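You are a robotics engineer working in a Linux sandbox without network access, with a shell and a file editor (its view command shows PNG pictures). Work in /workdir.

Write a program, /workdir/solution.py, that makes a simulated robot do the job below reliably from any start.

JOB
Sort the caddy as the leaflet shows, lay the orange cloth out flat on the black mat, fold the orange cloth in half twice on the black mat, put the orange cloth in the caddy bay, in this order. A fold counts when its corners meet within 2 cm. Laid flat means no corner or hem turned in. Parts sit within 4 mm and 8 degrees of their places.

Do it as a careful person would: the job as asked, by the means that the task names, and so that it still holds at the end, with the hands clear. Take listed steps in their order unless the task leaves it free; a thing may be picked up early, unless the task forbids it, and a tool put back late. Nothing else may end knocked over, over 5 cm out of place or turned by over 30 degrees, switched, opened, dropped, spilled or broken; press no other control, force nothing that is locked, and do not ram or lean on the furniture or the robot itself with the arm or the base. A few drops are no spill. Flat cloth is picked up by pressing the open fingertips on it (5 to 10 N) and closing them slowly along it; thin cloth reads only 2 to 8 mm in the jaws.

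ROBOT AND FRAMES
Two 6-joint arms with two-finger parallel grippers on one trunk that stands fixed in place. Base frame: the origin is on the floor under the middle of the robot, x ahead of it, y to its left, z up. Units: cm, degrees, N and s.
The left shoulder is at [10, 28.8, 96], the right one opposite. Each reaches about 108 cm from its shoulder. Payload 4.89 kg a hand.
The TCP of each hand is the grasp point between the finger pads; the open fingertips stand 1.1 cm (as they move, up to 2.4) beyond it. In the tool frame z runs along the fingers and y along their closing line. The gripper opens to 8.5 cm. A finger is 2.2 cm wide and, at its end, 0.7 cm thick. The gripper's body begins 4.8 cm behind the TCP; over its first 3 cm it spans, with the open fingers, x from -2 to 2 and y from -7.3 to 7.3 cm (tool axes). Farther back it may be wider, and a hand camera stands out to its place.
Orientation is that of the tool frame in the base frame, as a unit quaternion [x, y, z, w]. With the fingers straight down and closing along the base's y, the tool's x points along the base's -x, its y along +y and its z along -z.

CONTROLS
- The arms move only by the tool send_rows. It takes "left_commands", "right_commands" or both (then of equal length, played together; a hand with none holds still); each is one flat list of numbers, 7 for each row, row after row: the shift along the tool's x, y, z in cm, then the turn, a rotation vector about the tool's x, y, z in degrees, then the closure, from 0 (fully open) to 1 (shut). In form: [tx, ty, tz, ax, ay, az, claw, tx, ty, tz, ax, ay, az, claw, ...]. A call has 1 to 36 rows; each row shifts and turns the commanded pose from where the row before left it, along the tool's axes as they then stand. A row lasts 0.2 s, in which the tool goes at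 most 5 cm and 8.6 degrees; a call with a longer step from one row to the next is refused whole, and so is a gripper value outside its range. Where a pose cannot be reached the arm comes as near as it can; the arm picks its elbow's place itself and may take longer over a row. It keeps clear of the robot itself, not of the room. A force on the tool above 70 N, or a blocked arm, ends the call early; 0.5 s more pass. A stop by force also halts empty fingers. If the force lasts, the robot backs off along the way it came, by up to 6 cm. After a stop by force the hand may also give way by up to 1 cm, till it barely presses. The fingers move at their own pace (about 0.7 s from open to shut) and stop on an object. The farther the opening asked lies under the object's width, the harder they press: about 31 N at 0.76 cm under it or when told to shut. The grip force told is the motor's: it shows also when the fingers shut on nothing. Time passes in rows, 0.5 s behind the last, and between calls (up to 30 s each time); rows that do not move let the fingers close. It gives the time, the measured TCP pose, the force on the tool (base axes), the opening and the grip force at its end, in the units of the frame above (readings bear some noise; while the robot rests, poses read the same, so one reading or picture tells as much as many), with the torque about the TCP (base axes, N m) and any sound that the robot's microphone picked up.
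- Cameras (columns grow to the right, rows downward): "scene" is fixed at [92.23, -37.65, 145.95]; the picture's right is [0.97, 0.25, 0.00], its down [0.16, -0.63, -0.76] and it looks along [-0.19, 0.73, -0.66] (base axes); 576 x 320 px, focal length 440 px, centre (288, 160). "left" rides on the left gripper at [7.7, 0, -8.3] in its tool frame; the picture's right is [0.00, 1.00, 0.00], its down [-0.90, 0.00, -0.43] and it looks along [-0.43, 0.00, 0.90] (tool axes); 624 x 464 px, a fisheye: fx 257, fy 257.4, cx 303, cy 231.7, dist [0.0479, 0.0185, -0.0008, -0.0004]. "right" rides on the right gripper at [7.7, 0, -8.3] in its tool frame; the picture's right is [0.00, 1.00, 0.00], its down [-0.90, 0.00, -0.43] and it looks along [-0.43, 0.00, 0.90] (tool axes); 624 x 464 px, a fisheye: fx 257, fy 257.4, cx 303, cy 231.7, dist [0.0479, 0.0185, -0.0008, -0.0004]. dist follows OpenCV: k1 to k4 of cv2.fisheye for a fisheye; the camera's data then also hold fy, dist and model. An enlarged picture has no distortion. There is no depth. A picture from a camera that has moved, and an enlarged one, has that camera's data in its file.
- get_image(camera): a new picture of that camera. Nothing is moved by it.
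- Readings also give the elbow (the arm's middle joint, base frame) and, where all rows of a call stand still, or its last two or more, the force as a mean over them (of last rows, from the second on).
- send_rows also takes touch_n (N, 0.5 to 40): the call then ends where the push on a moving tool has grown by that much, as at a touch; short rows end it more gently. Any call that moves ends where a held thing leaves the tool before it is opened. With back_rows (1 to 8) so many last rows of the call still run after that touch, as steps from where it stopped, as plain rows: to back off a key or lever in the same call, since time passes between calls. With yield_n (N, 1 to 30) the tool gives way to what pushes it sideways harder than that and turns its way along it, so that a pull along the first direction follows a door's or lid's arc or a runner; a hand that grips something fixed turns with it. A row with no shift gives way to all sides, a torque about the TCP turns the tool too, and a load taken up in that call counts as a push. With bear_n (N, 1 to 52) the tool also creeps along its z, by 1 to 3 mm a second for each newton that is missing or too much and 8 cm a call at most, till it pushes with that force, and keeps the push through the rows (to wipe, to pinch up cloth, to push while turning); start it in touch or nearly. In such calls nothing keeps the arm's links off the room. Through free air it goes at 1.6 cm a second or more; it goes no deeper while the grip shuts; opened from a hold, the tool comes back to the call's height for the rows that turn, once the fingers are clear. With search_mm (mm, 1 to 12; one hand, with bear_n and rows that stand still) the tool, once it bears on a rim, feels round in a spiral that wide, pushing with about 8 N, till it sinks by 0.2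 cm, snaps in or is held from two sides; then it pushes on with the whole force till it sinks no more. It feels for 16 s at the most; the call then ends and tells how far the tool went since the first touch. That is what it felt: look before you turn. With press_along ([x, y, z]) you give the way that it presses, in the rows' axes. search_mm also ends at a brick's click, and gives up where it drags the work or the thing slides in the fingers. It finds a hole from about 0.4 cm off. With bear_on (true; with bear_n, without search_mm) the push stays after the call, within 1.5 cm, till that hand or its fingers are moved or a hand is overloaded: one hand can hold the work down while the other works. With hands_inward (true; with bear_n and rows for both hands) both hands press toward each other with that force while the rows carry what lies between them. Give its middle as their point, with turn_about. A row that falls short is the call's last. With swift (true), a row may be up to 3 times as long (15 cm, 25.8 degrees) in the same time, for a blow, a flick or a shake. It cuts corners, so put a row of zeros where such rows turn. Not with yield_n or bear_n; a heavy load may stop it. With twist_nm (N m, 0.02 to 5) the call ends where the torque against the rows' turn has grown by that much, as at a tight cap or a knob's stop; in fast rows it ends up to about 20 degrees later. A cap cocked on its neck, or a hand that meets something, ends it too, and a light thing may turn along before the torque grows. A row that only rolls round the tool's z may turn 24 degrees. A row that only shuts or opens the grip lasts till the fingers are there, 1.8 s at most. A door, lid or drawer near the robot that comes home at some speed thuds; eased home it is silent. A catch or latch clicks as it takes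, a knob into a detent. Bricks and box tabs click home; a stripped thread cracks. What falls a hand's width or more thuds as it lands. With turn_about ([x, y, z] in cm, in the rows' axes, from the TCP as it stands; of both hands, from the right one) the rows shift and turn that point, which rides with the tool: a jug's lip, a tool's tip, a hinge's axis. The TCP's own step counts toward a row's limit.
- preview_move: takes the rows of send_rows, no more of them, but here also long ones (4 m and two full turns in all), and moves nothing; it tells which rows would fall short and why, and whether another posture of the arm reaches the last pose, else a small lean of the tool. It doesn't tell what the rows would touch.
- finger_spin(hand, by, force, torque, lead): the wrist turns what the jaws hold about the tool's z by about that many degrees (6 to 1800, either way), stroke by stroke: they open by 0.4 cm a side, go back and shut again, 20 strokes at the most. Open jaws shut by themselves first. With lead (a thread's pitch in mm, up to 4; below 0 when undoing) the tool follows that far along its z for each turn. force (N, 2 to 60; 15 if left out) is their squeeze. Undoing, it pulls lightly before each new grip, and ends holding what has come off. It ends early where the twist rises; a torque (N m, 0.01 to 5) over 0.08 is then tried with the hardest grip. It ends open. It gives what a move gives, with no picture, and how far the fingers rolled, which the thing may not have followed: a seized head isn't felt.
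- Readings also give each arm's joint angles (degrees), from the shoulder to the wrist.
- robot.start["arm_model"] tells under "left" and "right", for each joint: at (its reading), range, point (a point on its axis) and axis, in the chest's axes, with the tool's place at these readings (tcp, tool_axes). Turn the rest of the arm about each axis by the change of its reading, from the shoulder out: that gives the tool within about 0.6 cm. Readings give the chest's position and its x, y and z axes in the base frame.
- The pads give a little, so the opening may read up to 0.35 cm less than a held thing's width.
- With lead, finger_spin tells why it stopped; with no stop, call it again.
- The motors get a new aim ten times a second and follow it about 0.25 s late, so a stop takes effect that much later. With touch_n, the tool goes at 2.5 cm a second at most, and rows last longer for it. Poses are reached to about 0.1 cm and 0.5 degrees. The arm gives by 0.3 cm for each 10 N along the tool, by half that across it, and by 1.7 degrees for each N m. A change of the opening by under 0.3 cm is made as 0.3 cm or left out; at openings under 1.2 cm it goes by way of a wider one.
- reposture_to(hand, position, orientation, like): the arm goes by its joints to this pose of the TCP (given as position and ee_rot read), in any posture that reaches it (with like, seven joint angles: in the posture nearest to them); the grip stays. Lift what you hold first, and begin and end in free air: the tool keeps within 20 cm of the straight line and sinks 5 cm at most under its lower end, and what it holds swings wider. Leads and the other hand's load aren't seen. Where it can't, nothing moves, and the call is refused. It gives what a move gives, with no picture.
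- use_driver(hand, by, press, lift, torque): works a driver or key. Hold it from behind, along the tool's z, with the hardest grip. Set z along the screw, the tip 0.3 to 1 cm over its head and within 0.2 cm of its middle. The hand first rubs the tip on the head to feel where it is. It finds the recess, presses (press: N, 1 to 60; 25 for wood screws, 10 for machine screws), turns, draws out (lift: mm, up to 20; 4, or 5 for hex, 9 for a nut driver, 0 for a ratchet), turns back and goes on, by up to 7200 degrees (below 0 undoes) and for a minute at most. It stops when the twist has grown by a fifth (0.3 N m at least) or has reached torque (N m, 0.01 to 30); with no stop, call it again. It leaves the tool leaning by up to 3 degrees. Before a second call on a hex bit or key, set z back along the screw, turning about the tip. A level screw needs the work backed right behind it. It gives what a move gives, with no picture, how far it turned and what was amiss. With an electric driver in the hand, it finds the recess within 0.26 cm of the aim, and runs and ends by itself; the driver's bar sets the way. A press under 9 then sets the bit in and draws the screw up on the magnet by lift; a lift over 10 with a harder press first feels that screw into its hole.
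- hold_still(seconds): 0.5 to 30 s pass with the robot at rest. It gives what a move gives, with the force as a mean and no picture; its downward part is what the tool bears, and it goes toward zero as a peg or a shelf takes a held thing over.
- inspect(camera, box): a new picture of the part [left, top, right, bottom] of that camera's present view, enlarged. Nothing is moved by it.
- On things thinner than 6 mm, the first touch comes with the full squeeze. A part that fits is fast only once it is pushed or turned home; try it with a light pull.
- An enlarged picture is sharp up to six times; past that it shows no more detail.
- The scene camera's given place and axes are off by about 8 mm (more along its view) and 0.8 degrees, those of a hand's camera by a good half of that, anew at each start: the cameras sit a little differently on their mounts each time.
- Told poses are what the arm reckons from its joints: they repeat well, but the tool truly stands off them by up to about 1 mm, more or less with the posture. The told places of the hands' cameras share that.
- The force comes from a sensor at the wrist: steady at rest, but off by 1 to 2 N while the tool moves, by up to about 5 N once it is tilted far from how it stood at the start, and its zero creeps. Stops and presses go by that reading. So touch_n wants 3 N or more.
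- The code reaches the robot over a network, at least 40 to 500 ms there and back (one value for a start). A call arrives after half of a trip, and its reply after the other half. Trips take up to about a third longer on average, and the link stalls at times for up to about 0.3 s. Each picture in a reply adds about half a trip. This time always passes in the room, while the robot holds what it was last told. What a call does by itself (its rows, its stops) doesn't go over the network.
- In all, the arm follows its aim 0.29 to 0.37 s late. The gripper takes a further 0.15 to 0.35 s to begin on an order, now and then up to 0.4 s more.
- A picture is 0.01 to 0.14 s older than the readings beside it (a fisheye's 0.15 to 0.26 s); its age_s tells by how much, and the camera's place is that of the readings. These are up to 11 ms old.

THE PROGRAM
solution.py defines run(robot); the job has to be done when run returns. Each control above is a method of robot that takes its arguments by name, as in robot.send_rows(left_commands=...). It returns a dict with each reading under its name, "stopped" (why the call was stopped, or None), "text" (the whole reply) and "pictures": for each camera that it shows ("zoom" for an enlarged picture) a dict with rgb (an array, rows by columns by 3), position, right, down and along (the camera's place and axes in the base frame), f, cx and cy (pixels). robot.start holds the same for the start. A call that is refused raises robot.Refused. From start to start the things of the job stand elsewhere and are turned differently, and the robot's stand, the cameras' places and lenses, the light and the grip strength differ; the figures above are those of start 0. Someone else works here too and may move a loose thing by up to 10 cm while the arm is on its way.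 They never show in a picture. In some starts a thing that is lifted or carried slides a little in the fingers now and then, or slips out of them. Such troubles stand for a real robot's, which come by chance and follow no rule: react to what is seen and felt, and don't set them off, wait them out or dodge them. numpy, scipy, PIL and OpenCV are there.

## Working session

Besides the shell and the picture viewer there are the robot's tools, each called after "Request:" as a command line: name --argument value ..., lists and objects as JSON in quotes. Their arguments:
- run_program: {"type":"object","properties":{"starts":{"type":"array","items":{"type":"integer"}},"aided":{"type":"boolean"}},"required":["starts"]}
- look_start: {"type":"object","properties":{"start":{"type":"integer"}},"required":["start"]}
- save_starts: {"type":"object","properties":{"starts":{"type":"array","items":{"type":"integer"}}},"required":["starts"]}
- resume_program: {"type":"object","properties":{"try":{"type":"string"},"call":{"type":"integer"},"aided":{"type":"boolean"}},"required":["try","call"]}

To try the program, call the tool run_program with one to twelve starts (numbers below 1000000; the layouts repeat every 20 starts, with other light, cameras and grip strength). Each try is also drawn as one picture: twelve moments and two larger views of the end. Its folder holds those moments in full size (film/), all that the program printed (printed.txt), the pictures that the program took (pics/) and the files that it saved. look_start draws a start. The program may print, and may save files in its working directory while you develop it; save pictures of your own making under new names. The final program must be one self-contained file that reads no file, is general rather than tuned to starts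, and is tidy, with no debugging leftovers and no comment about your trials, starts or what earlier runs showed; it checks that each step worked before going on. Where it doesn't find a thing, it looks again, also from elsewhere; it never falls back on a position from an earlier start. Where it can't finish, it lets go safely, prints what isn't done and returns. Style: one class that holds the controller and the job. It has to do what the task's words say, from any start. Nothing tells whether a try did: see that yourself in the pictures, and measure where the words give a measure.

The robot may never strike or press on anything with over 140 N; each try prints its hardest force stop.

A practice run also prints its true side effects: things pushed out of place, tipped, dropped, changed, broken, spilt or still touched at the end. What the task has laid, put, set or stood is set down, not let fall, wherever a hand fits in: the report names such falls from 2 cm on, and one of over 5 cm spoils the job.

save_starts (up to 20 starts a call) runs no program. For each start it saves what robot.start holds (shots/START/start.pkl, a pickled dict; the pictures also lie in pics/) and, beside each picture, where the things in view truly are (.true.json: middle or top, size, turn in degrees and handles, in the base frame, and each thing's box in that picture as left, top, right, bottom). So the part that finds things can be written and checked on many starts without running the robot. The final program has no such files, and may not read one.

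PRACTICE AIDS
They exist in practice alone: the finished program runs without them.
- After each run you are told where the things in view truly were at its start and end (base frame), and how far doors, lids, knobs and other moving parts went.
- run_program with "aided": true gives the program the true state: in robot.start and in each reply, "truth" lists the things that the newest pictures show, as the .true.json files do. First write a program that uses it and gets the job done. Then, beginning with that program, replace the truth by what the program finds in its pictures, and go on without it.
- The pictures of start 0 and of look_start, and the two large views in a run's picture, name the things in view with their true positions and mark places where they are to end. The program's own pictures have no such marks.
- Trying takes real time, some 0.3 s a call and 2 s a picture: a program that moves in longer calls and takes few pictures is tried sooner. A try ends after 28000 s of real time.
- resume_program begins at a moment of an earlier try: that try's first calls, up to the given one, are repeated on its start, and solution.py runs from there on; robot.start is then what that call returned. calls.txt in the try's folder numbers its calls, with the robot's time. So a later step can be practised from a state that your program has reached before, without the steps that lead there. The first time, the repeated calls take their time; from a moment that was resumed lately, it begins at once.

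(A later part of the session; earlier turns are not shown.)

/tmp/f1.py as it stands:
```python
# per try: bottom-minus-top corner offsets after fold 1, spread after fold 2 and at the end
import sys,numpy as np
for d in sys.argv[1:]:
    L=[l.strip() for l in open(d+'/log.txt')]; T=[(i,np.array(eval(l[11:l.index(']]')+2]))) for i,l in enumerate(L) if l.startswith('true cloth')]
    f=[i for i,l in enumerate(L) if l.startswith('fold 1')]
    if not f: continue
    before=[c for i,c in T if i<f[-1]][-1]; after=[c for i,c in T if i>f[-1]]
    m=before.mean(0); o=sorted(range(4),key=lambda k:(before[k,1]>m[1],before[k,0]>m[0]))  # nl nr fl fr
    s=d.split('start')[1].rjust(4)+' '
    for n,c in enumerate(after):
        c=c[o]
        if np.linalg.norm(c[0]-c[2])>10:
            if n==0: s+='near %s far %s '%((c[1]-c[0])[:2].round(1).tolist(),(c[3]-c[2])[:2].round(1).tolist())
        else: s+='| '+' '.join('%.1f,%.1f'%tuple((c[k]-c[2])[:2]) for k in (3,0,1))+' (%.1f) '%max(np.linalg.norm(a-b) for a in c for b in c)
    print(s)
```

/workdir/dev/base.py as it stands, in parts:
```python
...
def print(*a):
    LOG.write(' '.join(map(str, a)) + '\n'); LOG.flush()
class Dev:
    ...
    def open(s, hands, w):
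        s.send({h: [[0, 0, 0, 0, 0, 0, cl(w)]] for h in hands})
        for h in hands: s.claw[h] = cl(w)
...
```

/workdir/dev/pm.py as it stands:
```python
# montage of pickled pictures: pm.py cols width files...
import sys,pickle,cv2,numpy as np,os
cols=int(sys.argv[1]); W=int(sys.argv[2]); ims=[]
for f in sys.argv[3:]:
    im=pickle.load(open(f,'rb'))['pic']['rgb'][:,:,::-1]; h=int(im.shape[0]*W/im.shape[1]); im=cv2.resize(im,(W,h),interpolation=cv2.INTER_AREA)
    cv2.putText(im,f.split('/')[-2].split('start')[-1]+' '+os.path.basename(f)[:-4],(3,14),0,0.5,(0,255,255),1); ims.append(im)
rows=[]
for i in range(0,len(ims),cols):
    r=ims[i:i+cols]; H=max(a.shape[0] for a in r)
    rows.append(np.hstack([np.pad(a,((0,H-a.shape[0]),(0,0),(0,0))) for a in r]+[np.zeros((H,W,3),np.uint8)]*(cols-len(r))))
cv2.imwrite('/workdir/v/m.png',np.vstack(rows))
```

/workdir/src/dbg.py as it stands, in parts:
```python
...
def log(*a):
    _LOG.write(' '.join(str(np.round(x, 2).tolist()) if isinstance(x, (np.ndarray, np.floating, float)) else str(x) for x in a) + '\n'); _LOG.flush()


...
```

```bash
cd /workdir; cat src/00_head.py src/20_clothsee.py src/30_ctrl.py
```

```text
"""Sorts the care-kit caddy, then lays out, folds and stows the orange cloth.

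Once the black mat is found, all places are in the mat's frame: the origin in the middle
of its top, x to the right along the table's edge, y away from the robot, z up. Lengths
are in cm and angles in degrees.
"""
import itertools
from collections import namedtuple
from functools import partial

import cv2
import numpy as np
from scipy import ndimage, optimize
from scipy.spatial.transform import Rotation

X, Y, Z = np.eye(3)
HANDS = ('left', 'right')
FULL_OPENING = 8.53
STEPS = ('sort the caddy', 'lay the cloth flat', 'fold the cloth twice', 'put the cloth in the bay')

MAT_SIZE = (33.0, 35.0)
BAY_SIZE = (18.8, 18.8)
BAY_FLOOR = 0.5
CADDY_TOP = 2.4
BLOCK_LENGTH = 12.0
HOLE_DEPTH = 2.0
HOLE_PLAY = 0.2
CADDY_WALL = 0.7
TABLE_TOP = -0.2
CLOTH_SIDE = 27.7

# A corner of the cloth is pressed this far inside its tip, and the cloth trails this far behind.
PRESS_INSET = 1.8
TRAIL = 24.0
# Where the pressed spots go: a long sweep onto the mat, the far ends of the room for smoothing,
# and their places when the cloth lies square on the mat with its near hem in the right arm's reach.
SWEEP = np.array([[14, 11, 0], [-2, 11, 0], [-11, 7, 0], [-14, -2, 0], [-12.6, -13.6, 0]])
STATIONS = np.array([[-15.3, -16.3, 0], [14, -16.3, 0], [14, 17, 0], [-15.3, 17, 0]])
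SQUARE = np.array([[-12.6, -13.8, 0], [12.6, -13.8, 0], [12.6, 11.4, 0], [-12.6, 11.4, 0]])

View = namedtuple('View', 'rgb origin axes focal centre dist')
Cloth = namedtuple('Cloth', 'edge middle area corners')
Box = namedtuple('Box', 'middle along width length bulge')
Corner = namedtuple('Corner', 'place inward flaw')
# size: (diameter,) or (length, width); rim: the height at which that outline shows from above;
# lid: from above it shows only a dull lid, and the colour given is the lid's.
Part = namedtuple('Part', 'name size height rim hue saturation brightness lid', defaults=[False])

# In the leaflet's order. The leaflet gives each part the hole of its own shape.
PARTS = (
    Part('yellow bottle', (2.7,), 7.8, 5.5, (36, 62), (0.68, 1.0), 70),
    Part('blue bottle', (3.2,), 8.8, 6.3, (205, 240), (0.42, 1.0), 50),
    Part('white bottle', (1.9,), 5.8, 3.8, (0, 360), (0.0, 0.24), 125),
    Part('green bottle', (2.3,), 6.8, 4.5, (95, 150), (0.42, 1.0), 45),
    Part('red pot', (3.8,), 3.6, 3.5, (0, 360), (0.0, 0.26), 20, lid=True),
    Part('pink eraser', (3.0, 1.5), 4.0, 3.8, (320, 358), (0.2, 0.55), 110),
    Part('purple eraser', (3.6, 1.8), 4.0, 3.8, (255, 300), (0.35, 1.0), 55),
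)


# ---------------------------------------------------------------- reading the cloth

def cloth_mask(rgb, on_mat, on_caddy):
    """The orange patch. Its sheen and shade count too, the more freely the less wood is about."""
    red, green, blue = cv2.split(cv2.blur(rgb, (3, 3)) + np.float32(4))
    vivid = (red > 2.5 * blue) & (red > 1.15 * green) & (green > 1.5 * blue) & (red > 90)
    core = largest_patch(ndimage.binary_opening(vivid, iterations=3))
    light = red / np.median(red[core]) if core.any() else 0 * red
    tint = np.where(on_mat, 1.1, np.where(light > 0.97, 1.21, 1.32))
    pale = (red > 1.5 * blue) & (red > tint * green) & (light > 0.55) & ~on_caddy
    mask = ndimage.binary_opening(vivid & (light > 0.75) | pale)
    mask = ndimage.binary_propagation(core & mask, mask=mask)
    closed = cv2.morphologyEx(mask.astype(np.uint8), cv2.MORPH_CLOSE, np.ones((5, 5), np.uint8))
    return ndimage.binary_fill_holes(closed)


def fit_line(points):
    """A point on the line through the points, its direction from first to last, and their scatter."""
    middle = points.mean(0)
    _, spread, ways = np.linalg.svd(points - middle, full_matrices=False)
    return middle, ways[0] * np.sign(ways[0] @ (points[-1] - points[0])), spread[1] / np.sqrt(len(points))


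def read_cloth(view, centre, on_caddy):
    """The cloth's edge (anticlockwise, a point every 2 mm) and the corners on it, or None."""
    scale = 8
    rgb, places = plan(view, centre, 32, scale)
    mask = cloth_mask(rgb, outside(places, 0, 0, MAT_SIZE) < -0.3, on_caddy(places))
    if mask.sum() < 60 * scale ** 2:
        return None
    cells = max(cv2.findContours(mask.astype(np.uint8), cv2.RETR_EXTERNAL, cv2.CHAIN_APPROX_NONE)[0], key=len)
    cells = cells[::int(np.sign(cv2.contourArea(cells, oriented=True))), 0]
    ring = ndimage.gaussian_filter1d(places[cells[:, 1], cells[:, 0]], 1.2, axis=0, mode='wrap')
    walked = np.cumsum(span(ring - np.roll(ring, 1, 0)))
    edge = np.column_stack([np.interp(np.arange(0, walked[-1], 0.2), walked, line, period=walked[-1])
                            for line in ring.T])

    shade = np.log(rgb[..., 1:].sum(2) + 10.0)
    creases = np.abs(ndimage.gaussian_laplace(shade, 0.22 * scale)) * scale ** 2
    inner = ndimage.binary_erosion(mask, iterations=round(0.7 * scale))
    ahead, behind = np.roll(edge, -8, 0) - edge, edge - np.roll(edge, 8, 0)
    turning = wrap(heading(ahead.T) - heading(behind.T))
    corners = []
    for index in np.flatnonzero((turning > 42) & (turning == ndimage.maximum_filter1d(turning, 15, mode='wrap'))):
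        (a, into, first), (b, out, second) = (fit_line(edge.take(index + steps, 0, mode='wrap'))
                                              for steps in (np.arange(-17, -2), np.arange(3, 18)))
        angle = 180 - wrap(heading(out) - heading(into))
        if not 35 < angle < 140:
            continue
        place, inward = a + into * np.cross(b - a, out)[2] / np.cross(into, out)[2], unit(out - into)
        zone = inner & (span(places - place - 3.2 * inward) < 3.2)
        rough = np.sqrt(np.mean(creases[zone] ** 2)) if zone.any() else 2.0
        blunt = span(place - edge[index])
        flaw = rough + 4 * (first + second) + max(0, abs(angle - 88) - 12) / 30 + max(0, blunt - 0.35)
        corners.append(Corner(place if blunt < 0.7 else edge[index], inward, flaw))
    middle, sharpest = places[mask].mean(0), edge[turning.argmax()]
    return Cloth(edge, middle, mask.sum() / scale ** 2, corners or [Corner(sharpest, unit(middle - sharpest), 9)])


def find_square(cloth):
    """The corners, anticlockwise from the near left one, if the cloth lies flat; else None."""
    corners = sorted((corner for corner in cloth.corners if corner.flaw < 1.1),
                     key=lambda corner: heading(corner.place - cloth.middle))
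    if len(corners) != 4 or cloth.area < 0.96 * CLOTH_SIDE ** 2:
        return None
    places = np.array([corner.place for corner in corners])
    return corners if span(places - np.roll(places, 1, 0)).min() > CLOTH_SIDE - 1.0 else None


def find_side_hem(cloth):
    """The near and the far corner of a whole hem that runs away from the robot, or None."""
    def flaw(pair):
        near, far = pair
        hem = far.place - near.place
        return near.flaw + far.flaw + abs(span(hem) - CLOTH_SIDE) / 2 + 6 * (1 - unit(hem)[1])

    pairs = [pair for pair in itertools.permutations(cloth.corners, 2) if flaw(pair) < 2.5]
    return min(pairs, key=lambda pair: flaw(pair) + max(0, pair[0].place[1] + 12) / 5, default=None)


def press_spot(corner):
    return level(corner.place + PRESS_INSET * corner.inward)


def is_centred(cloth, square):
    """Whether the flat cloth lies wholly on the mat and where it can be folded."""
    strokes = SQUARE - [press_spot(corner) for corner in square]
    return span(strokes).max() < 2.6 and outside(cloth.edge, 0, 0, MAT_SIZE).max() < -0.2


def fit_box(cloth):
    """The rectangle that a folded cloth fills, and how far its edge strays out of or into it."""
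    yaw = wrap(cv2.minAreaRect(cloth.edge[:, :2].astype(np.float32))[2], 90)
    offsets = ((cloth.edge - cloth.middle) @ spin(yaw))[:, :2]
    half = np.abs(offsets).max(0)
    sides = np.array([[np.median(offsets[(sign * offsets[:, k] > 0) & (np.abs(offsets[:, 1 - k]) < 0.7 * half[1 - k]), k])
                       for k in (0, 1)] for sign in (-1, 1)])
    middle, size = level(cloth.middle) + spin(yaw) @ np.r_[sides.mean(0), 0], sides[1] - sides[0]
    return Box(middle, spin(yaw) @ Y, *size, np.abs(outside(cloth.edge, middle, yaw, size)).max())


def is_folded(cloth, length, slack=1.0):
    """Whether the cloth is a neat rectangle, half a side wide and of this length."""
    box = fit_box(cloth)
    return max(abs(box.width - CLOTH_SIDE / 2) / 1.1, abs(box.length - length) / 1.2, box.bulge / 2) < slack


def box_corner(cloth, box, side, end):
    """The point of the cloth's edge that reaches farthest into one corner of its box."""
    return cloth.edge[(cloth.edge @ (side * np.cross(box.along, Z) + end * box.along)).argmax()]


class Job:
    """The robot's controller and the job that it does."""

    def __init__(self, robot):
        self.robot = robot
        self.state = robot.start
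        self.arms = robot.start['arm_model']
        self.origin, self.axes = np.zeros(3), np.eye(3)
        self.asked = {hand: self.opening(hand) for hand in HANDS}
        self.mount_error = np.zeros(6)
        self.gains = np.ones(3)
        position, axes = self.pose()
        eye = self.to_view(robot.start['pictures']['left'])
        self.eye = eye._replace(origin=(eye.origin - position) @ axes, axes=axes.T @ eye.axes)
        self.table_edge = None
        self.bay = None
        self.bay_yaw = None
        self.rough_holes = {}
        self.holes = {}
        self.places = {}
        self.cloth_place = None
        self.open_end = Y
        self.steps_done = 0

    # ------------------------------------------------------------ readings

    def local(self, point):
        return (np.asarray(point, float) - self.origin) @ self.axes

    def pose(self, hand='left'):
        axes = Rotation.from_quat(self.state[hand + '_ee_rot']).as_matrix()
        return self.local(self.state[hand + '_position']), self.axes.T @ axes

    def opening(self, hand='left'):
        return self.state[hand + '_opening']

    def joints(self, hand, position, axes):
        """Joint angles that reach a pose with the elbow still bent, or None."""
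        arm = self.arms[hand]
        used = np.linalg.norm(arm['axis'], axis=1) > 0.5
        rest, limits, points, pivots = (np.array(arm[key])[used] for key in ('at', 'range', 'point', 'axis'))
        chest = np.array(self.state['chest axes']) @ self.axes
        position, axes = chest @ (position - self.local(self.state['chest position'])), chest @ axes
        angles = rest.copy()
        for _ in range(40):
            turns = Rotation.from_rotvec(unit(pivots) * (angles - rest)[:, None], degrees=True).as_matrix()
            turn, shift, lines = np.eye(3), np.zeros(3), []
            for step, point, pivot in zip(turns, points, pivots):
                lines.append((turn @ point + shift, turn @ pivot))
                turn, shift = turn @ step, shift + turn @ (point - step @ point)
            tcp = turn @ arm['tcp'] + shift
            twist = Rotation.from_matrix(axes @ np.array(arm['tool_axes']) @ turn.T).as_rotvec()
            miss = np.r_[position - tcp, 20 * twist]
            if np.linalg.norm(miss) < 0.05:
                angles[-1] = wrap(angles[-1])
                free = np.minimum(angles - limits[:, 0], limits[:, 1] - angles)
                return angles if free.min() > 5 and free[2] > 14 else None
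            anchors, ways = np.moveaxis(lines, 1, 0)
            jacobian = np.vstack([np.cross(ways, tcp - anchors).T, 20 * ways.T])
            change = np.degrees(jacobian.T @ np.linalg.solve(jacobian @ jacobian.T + np.eye(6), miss))
            angles += change * min(1, 20 / np.abs(change).max())
        return None

    # ------------------------------------------------------------ motion

    def send(self, rows, **options):
        """Plays rows {hand: [(shift, turn, opening)]}; False if they were stopped."""
        for first in range(0, max(map(len, rows.values())), 36):
            commands = {
                hand + '_commands': [
                    float(number) for shift, turn, opening in listed[first:first + 36]
                    for number in (*shift, *turn, np.clip(1 - opening / FULL_OPENING, 0, 1))]
                for hand, listed in rows.items()}
            self.state = self.robot.send_rows(**commands, **options)
            if self.state['stopped']:
                return False
        return True

    def move_hands(self, ways, step=4.0, turn=7.5, **options):
        """Takes hands together through ways {hand: [(position, axes[, opening])]} of one length."""
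        poses = {hand: self.pose(hand) for hand in ways}
        rows = {hand: [] for hand in ways}
        for goals in zip(*ways.values()):
            legs = [(goal[0] - poses[hand][0],
                     Rotation.from_matrix(poses[hand][1].T @ goal[1]).as_rotvec(degrees=True))
                    for hand, goal in zip(ways, goals)]
            count = 1 + int(max(max(np.linalg.norm(shift) / step, np.linalg.norm(twist) / turn)
                                for shift, twist in legs))
            for hand, goal, (shift, twist) in zip(ways, goals, legs):
                if len(goal) > 2:
                    self.asked[hand] = goal[2]
                axes = poses[hand][1]
                for _ in range(count):
                    rows[hand].append((shift @ axes / count, twist / count, self.asked[hand]))
                    axes = axes @ Rotation.from_rotvec(twist / count, degrees=True).as_matrix()
                poses[hand] = goal[:2]
        return self.send(rows, **options)

    def move(self, *way, hand='left', **options):
        return self.move_hands({hand: way}, **options)

    def shift(self, by, hands=('left',), **options):
        return self.move_hands({hand: [(self.pose(hand)[0] + by, self.pose(hand)[1])] for hand in hands},
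                               **options)

    def grip(self, *openings, hands=('left',), **options):
        """Steps the fingers through the openings while the arms stand still."""
        self.asked.update(dict.fromkeys(hands, openings[-1]))
        return self.send({hand: [(0 * Z, 0 * Z, opening) for opening in openings] for hand in hands},
                         **options)

    def touch_down(self, depth, hand='left', force=3.0):
        """Lowers a hand by depth at most; True if it met something."""
        return not self.shift(-depth * Z, [hand], step=0.3, touch_n=force)

    def is_at(self, position, hand='left', within=0.8):
        return np.linalg.norm(self.pose(hand)[0] - position) < within

    def travel(self, position, axes, opening=None, hand='left', height=13.0):
        """Goes to a pose by way of a safe height, rolling the wrist the way round that is free."""
        here, held = self.pose(hand)
        angles = self.joints(hand, position, axes)
        if angles is None:
            raise RuntimeError('a place is out of reach')
        upward = Z - Y / 4 * (hand == 'right')
        start, end = (point + max(0, height - point[2]) * upward for point in (here, position))
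        opening = self.asked[hand] if opening is None else opening
        way = [(start, held)] if start[2] > here[2] + 0.5 else []
        roll = angles[-1] - self.state[hand + '_joint angles'][-1]
        if abs(roll) > 120:
            sense = np.dot(self.arms[hand]['axis'][-1], self.arms[hand]['tool_axes'][2])
            way.append(((start + end) / 2, held @ spin(sense * roll / 2), opening))
        self.move(*way, (end, axes, opening), (position, axes), hand=hand)
        if not self.is_at(position, hand):
            self.move((position, axes, opening), hand=hand, step=2)
        if not self.is_at(position, hand):
            log(position, self.pose(hand)[0], self.state['text'])
            raise RuntimeError('an arm did not reach its place')

    def park(self):
        """Takes the right hand back beside the trunk, clear of the left arm."""
        axes = self.axes.T @ attitude(20)
        self.travel(self.local([48, -22, 100]), axes, hand='right', height=self.local([0, 0, 90])[2])

    # ------------------------------------------------------------ cameras

    def to_view(self, picture, error=np.zeros(6)):
        axes = Rotation.from_matrix(np.column_stack([picture[key] for key in ('right', 'down', 'along')]))
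        view = View(picture['rgb'], self.local(picture['position']), self.axes.T @ axes.as_matrix(),
                    np.array([picture['f'], picture.get('fy', picture['f'])]),
                    np.array([picture['cx'], picture['cy']]),
                    picture['dist'] if picture.get('model') == 'fisheye' else None)
        return remount(view, error)

    def look(self, point, radius):
        """An enlarged view from the left camera of the level square round point."""
        position, axes = self.pose()
        whole = self.eye._replace(origin=position + axes @ self.eye.origin, axes=axes @ self.eye.axes)
        pixels = project(whole, point + outline((2 * radius, 2 * radius))[0])
        limit = np.array(whole.rgb.shape[1::-1])
        low = np.clip(pixels.min(0), 0, limit - 40)
        high = np.clip(pixels.max(0), low + 40, limit)
        picture = self.robot.inspect(camera='left', box=[int(v) for v in (*low, *high)])['pictures']['zoom']
        view = self.to_view(picture, self.mount_error)
        return view._replace(rgb=np.clip(view.rgb * self.gains, 0, 255).astype(np.uint8))

    def look_down(self, point, height, radius, yaw=180.0, pitch=-26):
        """Puts the left camera at a height straight over point and looks at it."""
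        for pitch, back in ((pitch, 0), (-18, 0), (-26, 0), (-33, 0), (-33, 3), (-33, 6), (-33, 10)):
            axes = attitude(yaw, pitch)
            position = level(point) + height * Z - axes @ remount(self.eye, self.mount_error).origin - back * X
            if self.joints('left', position, axes) is not None:
                break
        self.travel(position, axes, FULL_OPENING)
        self.grip(FULL_OPENING)
        return self.look(point, radius)
```

```bash
cd /workdir; cat runs/040_start31/log.txt; ls runs/040_start31; python3 dev/pm.py 4 480 $(ls runs/040_start31/p0*.pkl | awk 'NR%2==1' | head -8)
```

```text
strip [5.0, -1.56, 0.0] [-0.03, 1.0, 0.0] 13.84 27.44 1.08 [[-14.75, 13.75], [-13.93, 14.31]]
  #2 pic p001 scene
snap 3 5.02 [4.29, -21.56, 18.15] [-0.9, 0.1, -0.1]
     true cloth [[-2.2, -22.7, -1.4], [-1.7, -21.8, -0.9], [-1.5, 5.7, 0.3], [-1.8, 4.6, 0.4]] 0.52 1.3
  #3 pic p002 scene
     true cloth [[-2.2, -22.7, -1.4], [-1.7, -21.8, -0.9], [-1.5, 5.7, 0.3], [-1.8, 4.6, 0.4]] 0.52 1.3
  #5 pic p003 scene
snap 3 5.02 [4.3, -21.56, -0.74] [1.0, -1.4, -1.9]
     true cloth [[-2.2, -22.7, -1.4], [-1.7, -21.8, -0.9], [-1.5, 5.7, 0.3], [-1.8, 4.6, 0.4]] 0.52 1.3
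  #6 pic p004 scene
     true cloth [[-2.2, -22.7, -1.4], [-1.7, -21.8, -0.9], [-1.5, 5.7, 0.3], [-1.8, 4.6, 0.4]] 0.52 1.3
  #8 pic p005 scene
snap 1 5.02 [4.28, -21.81, 2.98] [1.3, -1.1, -2.1]
     true cloth [[-2.2, -23.1, -0.0], [-1.7, -22.0, -0.4], [-1.5, 5.7, 0.3], [-1.8, 4.6, 0.4]] 0.52 1.3
  #9 pic p006 scene
     true cloth [[-2.2, -23.1, -0.0], [-1.7, -22.0, -0.4], [-1.5, 5.7, 0.3], [-1.8, 4.6, 0.4]] 0.52 1.3
  #11 pic p007 scene
snap 4 0.23 [4.33, -22.86, 0.82] [-0.2, -2.0, -0.5]
     true cloth [[-2.0, -23.5, -0.3], [-1.3, -22.4, -0.8], [-1.4, 5.0, 0.3], [-1.7, 3.9, 0.4]] 0.51 1.3
  #12 pic p008 scene
     true cloth [[-2.0, -23.5, -0.3], [-1.3, -22.4, -0.8], [-1.5, 5.0, 0.3], [-1.7, 3.8, 0.4]] 0.5 1.3
  edge grip 0.23 [-0.2, -2.3, -0.4]
  #15 pic p009 scene
snap 6 0.26 [4.1, 5.67, 3.33] [-2.6, 1.3, -0.4]
     true cloth [[-2.3, 6.9, 1.7], [-1.9, 5.3, 2.7], [-1.5, 5.4, 0.3], [-1.8, 4.3, 0.4]] 0.27 2.5
  #16 pic p010 scene
     true cloth [[-2.3, 6.9, 1.6], [-1.9, 5.3, 2.6], [-1.5, 5.4, 0.3], [-1.8, 4.3, 0.4]] 0.27 2.4
  fold 2 0.26
  #18 pic p011 scene
snap 1 1.95 [4.08, 5.67, 3.63] [-2.3, 1.5, -0.6]
     true cloth [[-2.3, 7.0, 1.1], [-1.8, 5.7, 1.7], [-1.5, 5.4, 0.3], [-1.8, 4.3, 0.5]] 0.27 2.4
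  #19 pic p012 scene
     true cloth [[-2.3, 7.0, 1.1], [-1.8, 5.7, 1.7], [-1.5, 5.4, 0.3], [-1.8, 4.3, 0.5]] 0.27 2.4
  #22 pic p013 scene
snap 2 1.95 [4.14, 9.3, 17.15] [-2.0, 1.8, -1.5]
     true cloth [[-2.5, 6.9, 0.3], [-1.9, 5.8, 1.0], [-1.5, 5.4, 0.3], [-1.8, 4.3, 0.5]] 0.28 2.4
  #23 pic p014 scene
     true cloth [[-2.5, 6.9, 0.3], [-1.9, 5.8, 1.0], [-1.5, 5.4, 0.3], [-1.8, 4.3, 0.5]] 0.28 2.4
  #26 pic p015 left
     true cloth [[-2.5, 6.9, 0.3], [-1.9, 5.8, 1.0], [-1.5, 5.4, 0.3], [-1.8, 4.3, 0.5]] 0.28 2.4
     cloth area 0.27 [4.99, -0.96, 0.15] corners [12.1, -8.0]:0.4 [12.1, 6.2]:0.6 [-2.4, 7.0]:0.6 [-2.4, -8.1]:0.3 t 653.4 wall 2003
calls.txt
film
film.png
log.txt
p001.pkl
p002.pkl
p003.pkl
p004.pkl
p005.pkl
p006.pkl
p007.pkl
p008.pkl
p009.pkl
p010.pkl
p011.pkl
p012.pkl
p013.pkl
p014.pkl
p015.pkl
pics
printed.txt
solution.py
```

View /workdir/v/m.png

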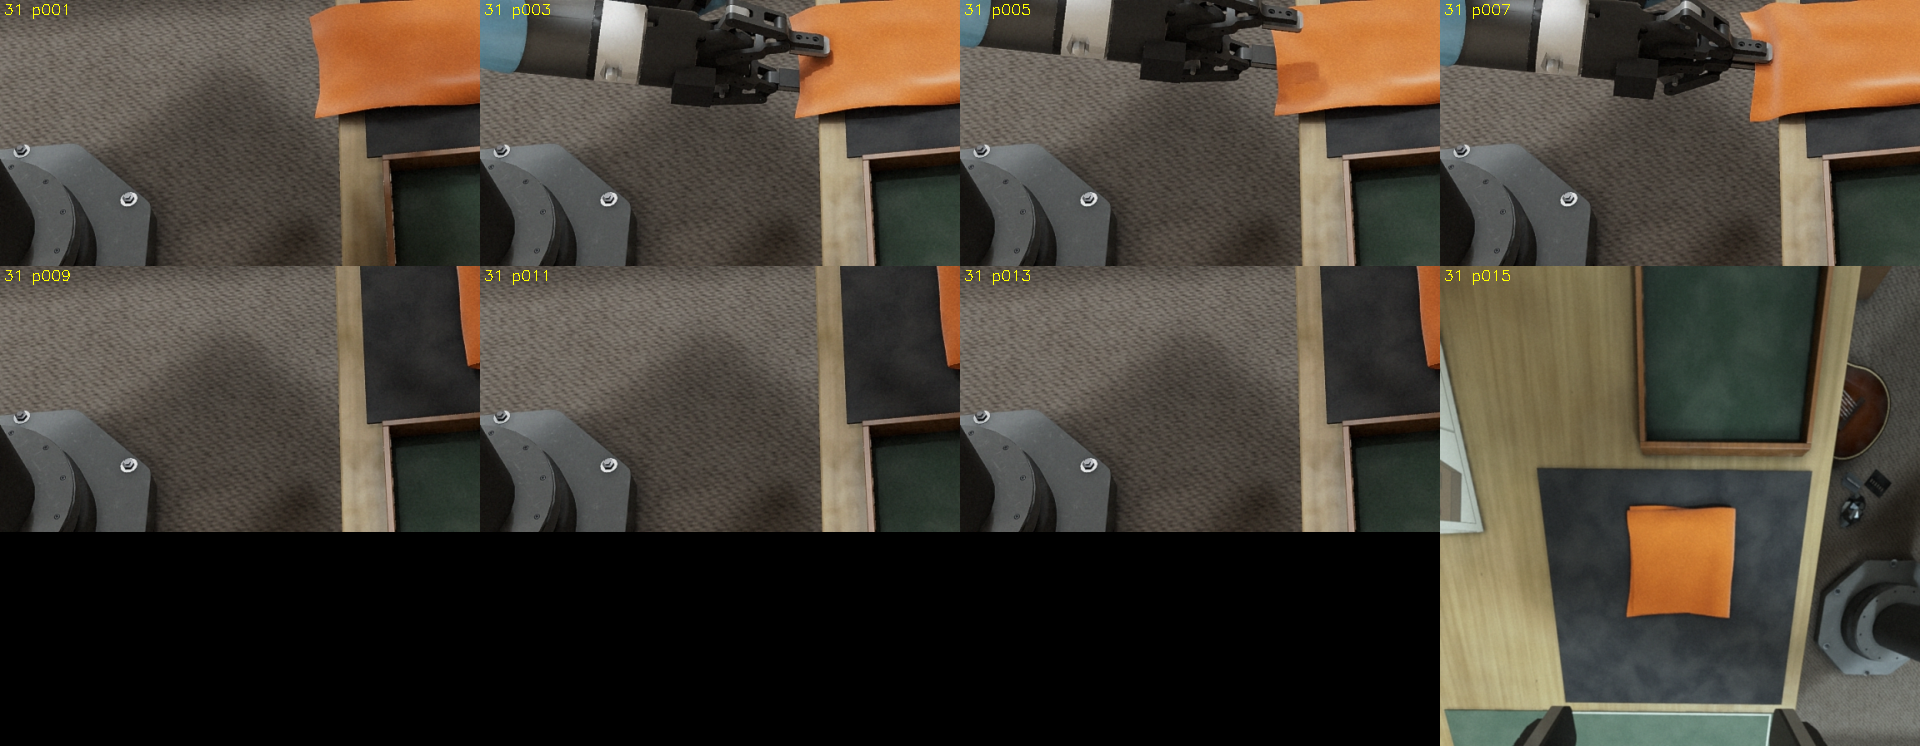

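```bash
cd /workdir; python3 /tmp/f1.py runs/039_start*; python3 /tmp/sum.py runs/039_start* | cut -c1-420; grep -n "def finger_length" -A12 src/10_geom.py; grep -n "def attitude" -A10 src/10_geom.py
```

```text
  20 near [0.4, 0.5] far [0.2, 0.7] | 0.2,0.7 -0.4,1.4 0.1,1.0 (1.5) | 0.0,-0.4 0.6,-1.3 0.1,-1.1 (1.6) | -0.4,-0.9 0.6,-1.0 0.2,0.2 (1.6) 
  22 near [0.4, 0.8] far [0.1, 0.8] | 0.1,0.8 -0.4,1.3 -0.1,0.2 (1.4) | -0.2,-0.4 0.4,-0.8 0.3,-0.2 (1.7) | -0.3,-0.7 0.2,-1.0 0.6,0.8 (1.9) 
  23 near [0.6, 0.2] far [0.2, 0.3] | 0.3,0.4 -0.5,0.4 0.0,0.1 (0.9) | -0.2,-0.1 0.7,-0.1 0.3,-1.0 (2.1) | -0.3,-0.5 0.8,-0.4 0.5,0.3 (1.4) 
  24 near [0.7, 0.3] far [0.2, 0.6] | 0.2,0.5 -0.3,0.9 0.3,0.3 (1.0) | -0.2,-0.3 0.4,-0.7 0.0,-0.4 (1.5) | -0.3,-0.6 0.3,-0.5 0.2,0.7 (1.6) 
  25 near [0.5, 0.5] far [0.1, 0.6] | 0.2,0.6 -0.2,0.8 0.3,0.3 (1.1) | -0.2,-0.3 0.4,-0.7 0.1,-0.4 (1.5) | -0.2,-0.5 0.3,-0.5 0.1,0.5 (1.4) 
  26 near [0.5, 0.4] far [0.1, 0.5] | 0.2,0.4 -0.5,1.5 -0.1,1.1 (1.6) | -0.1,-0.3 0.5,-0.9 0.2,-1.3 (1.4) | -0.3,-0.4 0.7,-0.9 0.5,-0.2 (1.1) 
  27 near [0.4, 0.4] far [0.2, 0.4] | 0.2,0.2 -0.1,1.2 0.4,0.8 (1.3) | -0.1,-0.3 0.0,-1.0 -0.3,-1.4 (1.4) | -0.4,-0.6 0.1,-0.9 -0.1,-0.2 (1.1) 
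  28 near [0.5, 0.5] far [0.2, 0.5] | 0.2,0.5 -0.4,1.0 0.0,0.3 (1.1) | -0.2,-0.3 0.4,-0.8 0.0,-0.5 (1.4) | -0.3,-0.4 0.4,-0.7 0.2,0.5 (1.4) 
  29 near [0.4, 0.8] far [0.2, 0.9] | 0.1,0.8 -0.1,1.0 0.2,0.2 (1.0) | -0.1,-0.4 0.2,-0.9 -0.2,-0.3 (1.7) | -0.8,-1.6 -0.2,-0.7 -0.3,0.6 (2.5) 
  30 near [0.2, 0.2] far [0.1, 0.4] | 0.3,0.4 -0.4,0.5 0.0,0.2 (0.8) | -0.3,-0.2 0.5,-0.3 0.5,-0.6 (1.8) | -0.4,-0.6 0.6,-0.3 0.4,0.3 (1.7) 
  31 near [0.5, 1.1] far [0.2, 1.2] | 0.3,1.1 -0.4,3.8 0.1,2.6 (3.8) | 0.0,-0.8 0.7,-2.9 0.2,-2.6 (3.5) | -4.1,1.3 0.7,-3.2 0.5,-1.2 (6.6) 
20: y b w g r p p | A0.31 flank | A0.44 sweep | A0.75 pull1 | A0.76 pull3 | A1.0 c1 | A1.0 P0.29/0.29 | A0.51(m0.8) [13.82x27.68 b0.89] | A0.5(m1.0) o2.12 E0.25 | A0.26(m1.5) [13.84x13.82 b0.56] | A0.25(m1.6) o2.24 E0.44 | A0.24(m1.6) [13.51x13.45 b0.55] DONE
21: y b #70 STOP stopped in row 10 (left hand): the held thing left the tool; the comma b w g r p p | A0.31 flank | A0.46 sweep | A0.77 pull1 | A0.81 pull3 | A1.0 c1 | A0.96 pull2 | A0.92 pull1 | A0.93 hang P0.28/0.24 #323 STOP stopped in row 18 (right hand): the held thing left the tool; the comm | A0.54 pull1 | A0.58 pull3 | A0.67 pull2 | A0.67 pull1 | A0.7 pull1 | A0.7 pull0 | A0.72 pull2 | A0.75 pull3 | A0.81 pul
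22: y b w g r p down-0.06,0:2.06 down-0.2,0:2.06 down0.08,0:0.11 p | A0.31 flank | A0.47 sweep | A0.77 pull2 | A0.93 pull0 | A0.93 pull2 | A0.94 pull3 | A0.99 pull1 | A1.01 c3 | A1.01 P0.27/0.27 | A0.52(m1.0) [13.91x27.72 b1.16] | A0.5(m1.1) o2.04 E0.23 | A0.26(m1.4) [13.89x13.8 b0.53] | A0.24(m1.7) o2.89 E0.44 | A0.23(m1.9) [12.67x13.6 b1.14] DONE
23: y b w g r p p | A0.31 flank | A0.47 sweep | A0.76 pull1 | A0.8 pull3 | A1.0 c1 | A1.01 P0.29/0.31 | A0.51(m0.8) [13.85x27.53 b0.98] | A0.5(m1.1) o2.08 E0.29 | A0.26(m0.9) [13.81x13.78 b0.81] | A0.24(m2.1) o3.21 E0.47 | A0.25(m1.4) [13.64x13.57 b0.78] DONE
24: y b w g r p p | A0.31 flank | A0.45 sweep | A0.75 pull1 | A0.74 pull3 | A0.99 c1 | A1.0 P0.29/0.33 | A0.51(m1.0) [13.83x27.5 b1.02] | A0.5(m1.3) o2.04 E0.29 | A0.26(m1.0) [13.76x13.71 b0.65] | A0.25(m1.5) o2.67 E0.48 | A0.23(m1.6) [12.72x13.67 b1.34] DONE
25: y b w g r p p down-0.06,0:2.1 down-0.2,0:2.1 down0.08,0:0.08 | A0.31 flank | A0.45 sweep | A0.76 pull1 | A0.79 pull3 | A0.99 c1 | A1.0 P0.29/0.29 | A0.51(m0.8) [13.82x27.62 b1.09] | A0.5(m1.0) o2.01 E0.24 | A0.26(m1.1) [13.77x13.76 b0.69] | A0.25(m1.5) o2.47 E0.48 | A0.25(m1.4) [13.54x13.81 b0.64] DONE
26: y b w g r p p | A0.32 flank | A0.48 sweep | A0.77 pull1 | A0.81 pull3 | A1.01 c1 | A1.01 P0.29/0.24 | A0.52(m0.7) [13.91x27.75 b0.89] | A0.51(m1.0) o2.07 E0.24 | A0.26(m1.6) [13.89x14.03 b0.43] | A0.25(m1.4) o2.67 E0.45 | A0.25(m1.1) [13.73x13.46 b0.56] DONE
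27: y b w g r p p | A0.31 flank | A0.44 sweep | A0.79 pull1 | A0.77 pull3 | A1.01 c1 | A1.02 P0.28/0.28 | A0.51(m1.0) [13.91x27.6 b1.04] | A0.51(m1.4) o2.0 E0.24 | A0.26(m1.3) [13.79x13.94 b0.56] | A0.25(m1.4) o2.52 E0.44 | A0.25(m1.1) [13.57x13.57 b0.52] DONE
28: y b w g r p p | A0.31 flank | A0.43 sweep | A0.75 pull1 | A0.75 pull3 | A1.0 c1 | A1.01 P0.29/0.29 | A0.52(m0.7) [13.92x27.64 b0.98] | A0.5(m1.0) o2.03 E0.23 | A0.26(m1.1) [13.79x13.75 b0.62] | A0.24(m1.4) o2.58 E0.43 | A0.25(m1.4) [13.61x13.64 b0.63] DONE
29: y b w g r p p | A0.31 flank | A0.45 sweep | A0.74 pull2 | A0.89 pull0 | A0.92 pull3 | A0.97 pull1 | A1.0 c3 | A1.0 P0.27/0.24 | A0.51(m1.0) [13.82x27.58 b1.12] | A0.5(m1.1) o1.98 E0.27 | A0.26(m1.0) [13.91x13.75 b0.62] | A0.25(m1.7) o2.46 E0.48 | A0.25(m2.5) [13.64x14.07 b0.57] DONE
30: y b w g r p p | A0.31 flank | A0.45 sweep | A0.75 pull1 | A0.76 pull3 | A1.0 c1 | A1.01 P0.28/0.28 | A0.51(m0.8) [13.8x27.67 b0.87] | A0.5(m1.4) o2.29 E0.24 | A0.26(m0.8) [13.89x13.75 b0.75] | A0.25(m1.8) o2.7 E0.48 | A0.25(m1.7) [13.66x13.6 b0.77] DONE
31: y b w g r p p | A0.31 flank | A0.46 sweep | A0.79 pull1 | A0.77 pull3 | A0.89 pull2 | A0.96 pull0 | A0.97 pull1 | A1.0 c3 | A1.0 c1 | A0.99 P0.33/0.23 | A0.51(m1.2) [13.84x27.47 b1.04] | A0.5(m1.1) o1.82 E0.26 | A0.27(m3.8) [13.84x14.44 b0.92] | A0.25(m3.5) o2.79 E0.33 | A0.25(m6.6) [12.69x14.73 b1.14] DONE
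38:def finger_length(opening):
39-    """How far the fingertips stand beyond the TCP."""
40-    return np.sqrt(5.75 ** 2 - (3.7 - (FULL_OPENING - opening) / 2) ** 2) - 3.3
41-
42-
43-def tcp_over(tip, axes, opening=0.0):
44-    """The TCP that puts the fingertips' middle over tip and their lowest edge at its height."""
45-    rise = 1.1 * abs(axes[2, 0]) + (opening / 2 + 0.7) * abs(axes[2, 1])
46-    return tip - axes[:, 2] * finger_length(opening) + rise * Z
47-
48-
49-def outside(points, middle, yaw, size):
50-    """How far points lie outside a circle or rectangle, as seen from above."""
32:def attitude(yaw, pitch=0.0, roll=0.0):
33-    """Tool axes: fingers down and closing across yaw, swung along it by pitch, across by roll."""
34-    swing = Rotation.from_euler('ZYX', [yaw, -pitch, roll], degrees=True).as_matrix()
35-    return swing @ np.diag([-1.0, 1.0, -1.0])
36-
37-
38-def finger_length(opening):
39-    """How far the fingertips stand beyond the TCP."""
40-    return np.sqrt(5.75 ** 2 - (3.7 - (FULL_OPENING - opening) / 2) ** 2) - 3.3
41-
42-
```

```bash
cd /workdir; tail -32 runs/039_start29/log.txt
```

```text
     cloth area 1.0 [-0.34, -1.45, 0.15] corners [12.7, -16.2]:0.4 [14.1, 11.8]:0.5 [-13.9, 12.3]:0.5 [-15.2, -15.7]:0.4 t 489.9 wall 7697
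  pinch ('right', [-1.1, -14.1, 2.9], 0.27) ('left', [-0.0, 11.7, 3.0], 0.24)
  fold 1 0.27 0.24
  fold 1 0.27 0.24
  #302 pic p053 left
     true cloth [[-2.5, -16.1, 0.6], [-2.1, -15.3, 0.2], [-0.9, 12.7, 0.2], [-1.1, 11.8, 0.3]] 0.52 1.4
     cloth area 0.51 [5.15, -1.78, 0.15] corners [11.8, -15.9]:0.3 [12.8, 12.8]:0.4 [-1.0, 12.6]:0.4 [-2.5, -16.4]:0.4 t 540.6 wall 7880
state 1 [5.18, -1.69, 0.0] [0.04, 1.0, 0.0] 13.82 27.58 1.12
strip [5.18, -1.69, 0.0] [0.04, 1.0, 0.0] 13.82 27.58 1.12 [[-14.86, 13.86], [-13.83, 14.58]]
  #310 pic p054 left
     true cloth [[-2.1, -22.5, -0.7], [-1.7, -21.5, -1.0], [-1.5, 6.0, 0.2], [-1.6, 5.0, 0.3]] 0.52 1.5
     cloth area 0.5 [5.02, -8.03, 0.15] corners [11.9, -22.1]:0.4 [12.1, 6.6]:0.4 [-1.5, 6.0]:0.5 [-2.0, -22.5]:0.4 t 555.9 wall 7928
overhang 1.98 [5.02, -7.96, 0.0] [0.01, 1.0, 0.0] 13.73 27.22 0.95
  edge grip 0.27 [4.7, 9.6, 5.9]
  fold 2 0.27
  #322 pic p055 left
     true cloth [[-1.7, 6.2, 0.3], [-1.4, 5.4, 0.9], [-1.5, 6.0, 0.2], [-1.6, 5.2, 0.3]] 0.27 2.6
     cloth area 0.26 [5.21, -1.12, 0.15] corners [12.2, -7.7]:0.4 [12.2, 6.4]:1.5 [-1.8, 6.2]:0.5 [-2.2, -8.0]:0.5 t 589.9 wall 8041
state 2 [5.26, -1.15, 0.0] [0.0, 1.0, 0.0] 13.91 13.75 0.62
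  #325 pic p056 left
bay again [-0.03, -0.03, 0.0] 0.83
  #334 pic p057 left
     true cloth [[12.6, -22.2, -0.7], [12.2, -21.6, 0.6], [12.3, -21.7, -1.1], [12.4, -21.3, -0.2]] 0.27 2.5
     cloth area 0.25 [5.28, -15.36, 0.15] corners [12.4, -22.3]:0.5 [12.3, -8.3]:0.3 [-1.7, -9.1]:0.5 [-1.3, -22.6]:0.7 t 620.6 wall 8155
overhang 2.46 [5.19, -15.35, 0.0] [-0.02, 1.0, 0.0] 13.73 13.37 0.36
  edge grip 0.48 [4.2, 7.3, 4.3]
  over bay 0.45 11.88
  #353 pic p058 left
     true cloth [[35.3, -13.0, 0.9], [35.2, -11.7, 1.7], [34.7, -13.9, 0.7], [35.5, -12.3, 0.8]] 0.28 2.9
     cloth area 0.25 [28.09, -7.13, 0.65] corners [22.2, -15.1]:1.1 [34.9, -14.0]:1.0 [34.9, 0.4]:0.4 [20.8, -0.9]:0.4 t 666.2 wall 8340
state 2 [28.07, -7.18, 0.0] [-0.07, 1.0, 0.0] 13.64 14.07 0.57
DONE
```

```bash
cd /workdir; cat > /tmp/f2.py <<'E'
import sys,numpy as np
for d in sys.argv[1:]:
    try: L=[l.strip() for l in open(d+'/log.txt')]
    except: continue
    T=[(i,np.array(eval(l[11:l.index(']]')+2]))) for i,l in enumerate(L) if l.startswith('true cloth')]
    f=[i for i,l in enumerate(L) if l.startswith('fold 1')]
    if not f: continue
    before=[c for i,c in T if i<f[-1]][-1]; after=[c for i,c in T if i>f[-1]]
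    if not after: continue
    m=before.mean(0); o=sorted(range(4),key=lambda k:(before[k,1]>m[1],before[k,0]>m[0]))
    b=before[o][:,:2]; u=(b[1]-b[0]+b[3]-b[2])/2; v=(b[2]-b[0]+b[3]-b[1])/2; vh=v/np.linalg.norm(v)
    c=after[0][o][:,:2]; w=c[2]-c[0]+c[3]-c[1]; w/=np.linalg.norm(w)
    last=[l.split()[:2] for i,l in enumerate(L) if i<f[-1] and l.startswith(('pull','centre','hang'))][-2:]
    print(d[5:], 'shear %.2f'%(u@vh), 's %.2f %.2f'%((c[1]-c[0])@w,(c[3]-c[2])@w), 'yaw %.1f'%np.degrees(np.arctan2(-v[0],v[1])), last)
E
python3 /tmp/f2.py runs/038_start* runs/039_start* runs/037_start*
```

```text
038_start1 shear 0.55 s 0.52 0.41 yaw 1.3 [['pull', '3'], ['centre', '1']]
038_start2 shear 0.80 s 0.49 0.49 yaw 1.4 [['pull', '3'], ['centre', '1']]
038_start3 shear 0.51 s 0.49 0.40 yaw 1.3 [['pull', '3'], ['centre', '1']]
038_start4 shear 0.75 s 0.48 0.60 yaw 0.9 [['pull', '3'], ['centre', '1']]
038_start5 shear 0.41 s 0.29 0.29 yaw 1.4 [['pull', '3'], ['centre', '1']]
039_start20 shear 0.45 s 0.49 0.69 yaw 1.5 [['pull', '3'], ['centre', '1']]
039_start22 shear 1.05 s 0.79 0.80 yaw 0.7 [['pull', '1'], ['centre', '3']]
039_start23 shear 0.45 s 0.18 0.29 yaw 1.8 [['pull', '3'], ['centre', '1']]
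039_start24 shear 0.74 s 0.28 0.59 yaw 1.5 [['pull', '3'], ['centre', '1']]
039_start25 shear 0.80 s 0.49 0.60 yaw 1.0 [['pull', '3'], ['centre', '1']]
039_start26 shear 0.41 s 0.38 0.50 yaw 1.7 [['pull', '3'], ['centre', '1']]
039_start27 shear 0.46 s 0.40 0.40 yaw 1.9 [['pull', '3'], ['centre', '1']]
039_start28 shear 0.60 s 0.49 0.50 yaw 0.5 [['pull', '3'], ['centre', '1']]
039_start29 shear 1.05 s 0.82 0.91 yaw -2.9 [['pull', '1'], ['centre', '3']]
039_start30 shear 0.31 s 0.19 0.40 yaw 2.1 [['pull', '3'], ['centre', '1']]
039_start31 shear 1.55 s 1.09 1.19 yaw -0.7 [['centre', '3'], ['centre', '1']]
037_start2 shear 1.20 s 0.63 0.81 yaw -2.8 [['pull', '1'], ['centre', '3']]
037_start5 shear -0.66 s -0.60 -0.62 yaw 2.0 [['centre', '0'], ['centre', '1']]
037_start6 shear 0.49 s -0.00 -0.21 yaw 1.5 [['pull', '1'], ['centre', '3']]
```

```bash
cd /workdir; for s in 20 21 23 24 30; do grep -E "true cloth|^pull|^sweep|^flank|^centre" runs/039_start$s/log.txt | head -12 | tail -9 | sed 's/, [-0-9.]*\]/]/g; s/ *true cloth//' | cut -c1-90; echo; done; N=6 python3 /tmp/t11.py 6 5 0 runs/039_start20 runs/039_start21 runs/039_start23 runs/039_start31; cat /tmp/t11.py
```

```text
sweep [7.81, 22.04]
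 [[-13.4, -14.4], [8.4, -5.0], [10.2, 14.1], [-17.2, 9.7]] 0.77 3.6
pull 1 [9.53, -4.96] 8.01
 [[-11.0, -17.1], [13.5, -17.8], [18.0, 1.6], [-7.2, 6.0]] 0.8 3.4
pull 3 [-7.5, 6.11] 10.8
 [[-20.8, -9.1], [6.6, -13.2], [11.2, 14.0], [-16.3, 17.8]] 1.0 0.7
centre 1
 [[-14.2, -15.7], [13.7, -15.0], [12.8, 13.0], [-14.7, 11.4]] 1.0 0.7
 [[-1.5, -15.6], [-1.1, -15.1], [-2.1, 12.7], [-2.3, 12.0]] 0.53 1.4

sweep [8.41, 22.24]
 [[-13.3, -14.4], [8.3, -5.9], [10.1, 14.0], [-17.3, 9.5]] 0.79 3.6
pull 1 [8.91, -5.86] 6.78
 [[-11.5, -17.2], [14.3, -17.8], [18.0, 2.3], [-7.8, 6.1]] 0.83 3.1
pull 3 [-8.05, 6.43] 11.22
 [[-20.2, -9.6], [7.3, -13.2], [11.5, 14.2], [-16.2, 17.5]] 1.0 1.1
centre 1
 [[-20.7, -8.5], [5.2, -15.3], [11.8, 12.0], [-15.5, 17.2]] 0.98 1.5
pull 2 [11.75, 12.3] 5.4

sweep [8.47, 21.97]
 [[-13.8, -14.8], [7.4, -6.1], [9.5, 13.7], [-17.9, 9.1]] 0.78 3.6
pull 1 [8.29, -6.32] 7.05
 [[-11.3, -17.7], [13.8, -17.7], [17.7, 2.6], [-8.4, 5.6]] 0.81 3.2
pull 3 [-8.45, 5.69] 11.26
 [[-21.5, -9.0], [5.7, -13.7], [11.1, 13.4], [-16.3, 18.2]] 1.0 0.7
centre 1
 [[-14.4, -15.6], [13.4, -14.6], [12.4, 13.4], [-15.1, 11.8]] 1.0 0.6
 [[-2.0, -15.3], [-1.4, -15.1], [-2.4, 12.7], [-2.6, 12.4]] 0.53 1.3

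sweep [8.29, 22.15]
 [[-13.4, -14.6], [7.6, -6.6], [9.9, 13.2], [-17.7, 9.2]] 0.78 3.7
pull 1 [8.83, -6.58] 7.75
 [[-9.7, -18.8], [13.5, -18.0], [17.8, 2.0], [-8.1, 4.4]] 0.79 3.4
pull 3 [-8.22, 4.57] 10.96
 [[-20.8, -9.1], [6.3, -13.0], [11.2, 14.1], [-16.4, 17.9]] 1.0 0.7
centre 1
 [[-14.3, -15.7], [13.6, -14.9], [12.8, 13.3], [-14.9, 11.2]] 1.0 0.6
 [[-1.7, -15.4], [-1.0, -15.1], [-2.1, 12.8], [-2.3, 12.2]] 0.52 1.4

sweep [8.52, 22.04]
 [[-13.5, -14.9], [7.6, -6.2], [10.0, 13.3], [-17.3, 9.2]] 0.77 3.6
pull 1 [8.33, -6.48] 7.29
 [[-10.1, -18.9], [14.1, -17.6], [17.9, 2.3], [-8.2, 4.7]] 0.79 3.4
pull 3 [-8.41, 4.82] 11.11
 [[-21.0, -9.0], [6.1, -13.6], [11.2, 13.6], [-16.2, 18.1]] 1.0 0.8
centre 1
 [[-14.2, -15.7], [13.6, -14.7], [12.4, 13.4], [-15.0, 11.8]] 1.0 0.7
 [[-1.4, -15.3], [-1.2, -15.1], [-2.5, 12.8], [-2.6, 12.4]] 0.53 1.3

# t8.py cols scale runprefix [skip]: cloth pictures of the tries, one row a try
exec(open('/workdir/dev/off.py').read())
import re
cols=int(sys.argv[1]); s=float(sys.argv[2]); skip=int(sys.argv[3]); ims=[]
for d in sys.argv[4:]:
    L=open(d+'/log.txt').read().split('\n'); row=[]; last=None
    for l in L:
        m=re.search(r'pic (p\d+)',l)
        if m: last=m.group(1)
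        if 'cloth area' in l: row.append(last)
    row=row[skip:][:int(os.environ.get('N',cols))]
    for p in row:
        f=d+'/'+p+'.pkl'; D=pickle.load(open(f,'rb')); v=ld(f)
        g=D.get('gains',np.ones(3)); v=v._replace(rgb=np.clip(v.rgb*g,0,255).astype(np.uint8))
        ce=level(v.origin)+.15*Z
        ims.append(draw(v,ce,read_cloth(v,ce),s,R=21,txt=d.split('start')[1]+' '+p,T=D['truth']))
    ims+=[np.zeros((5,5,3),np.uint8)]*(-len(ims)%cols if row else cols)
sheet(ims,cols)
```

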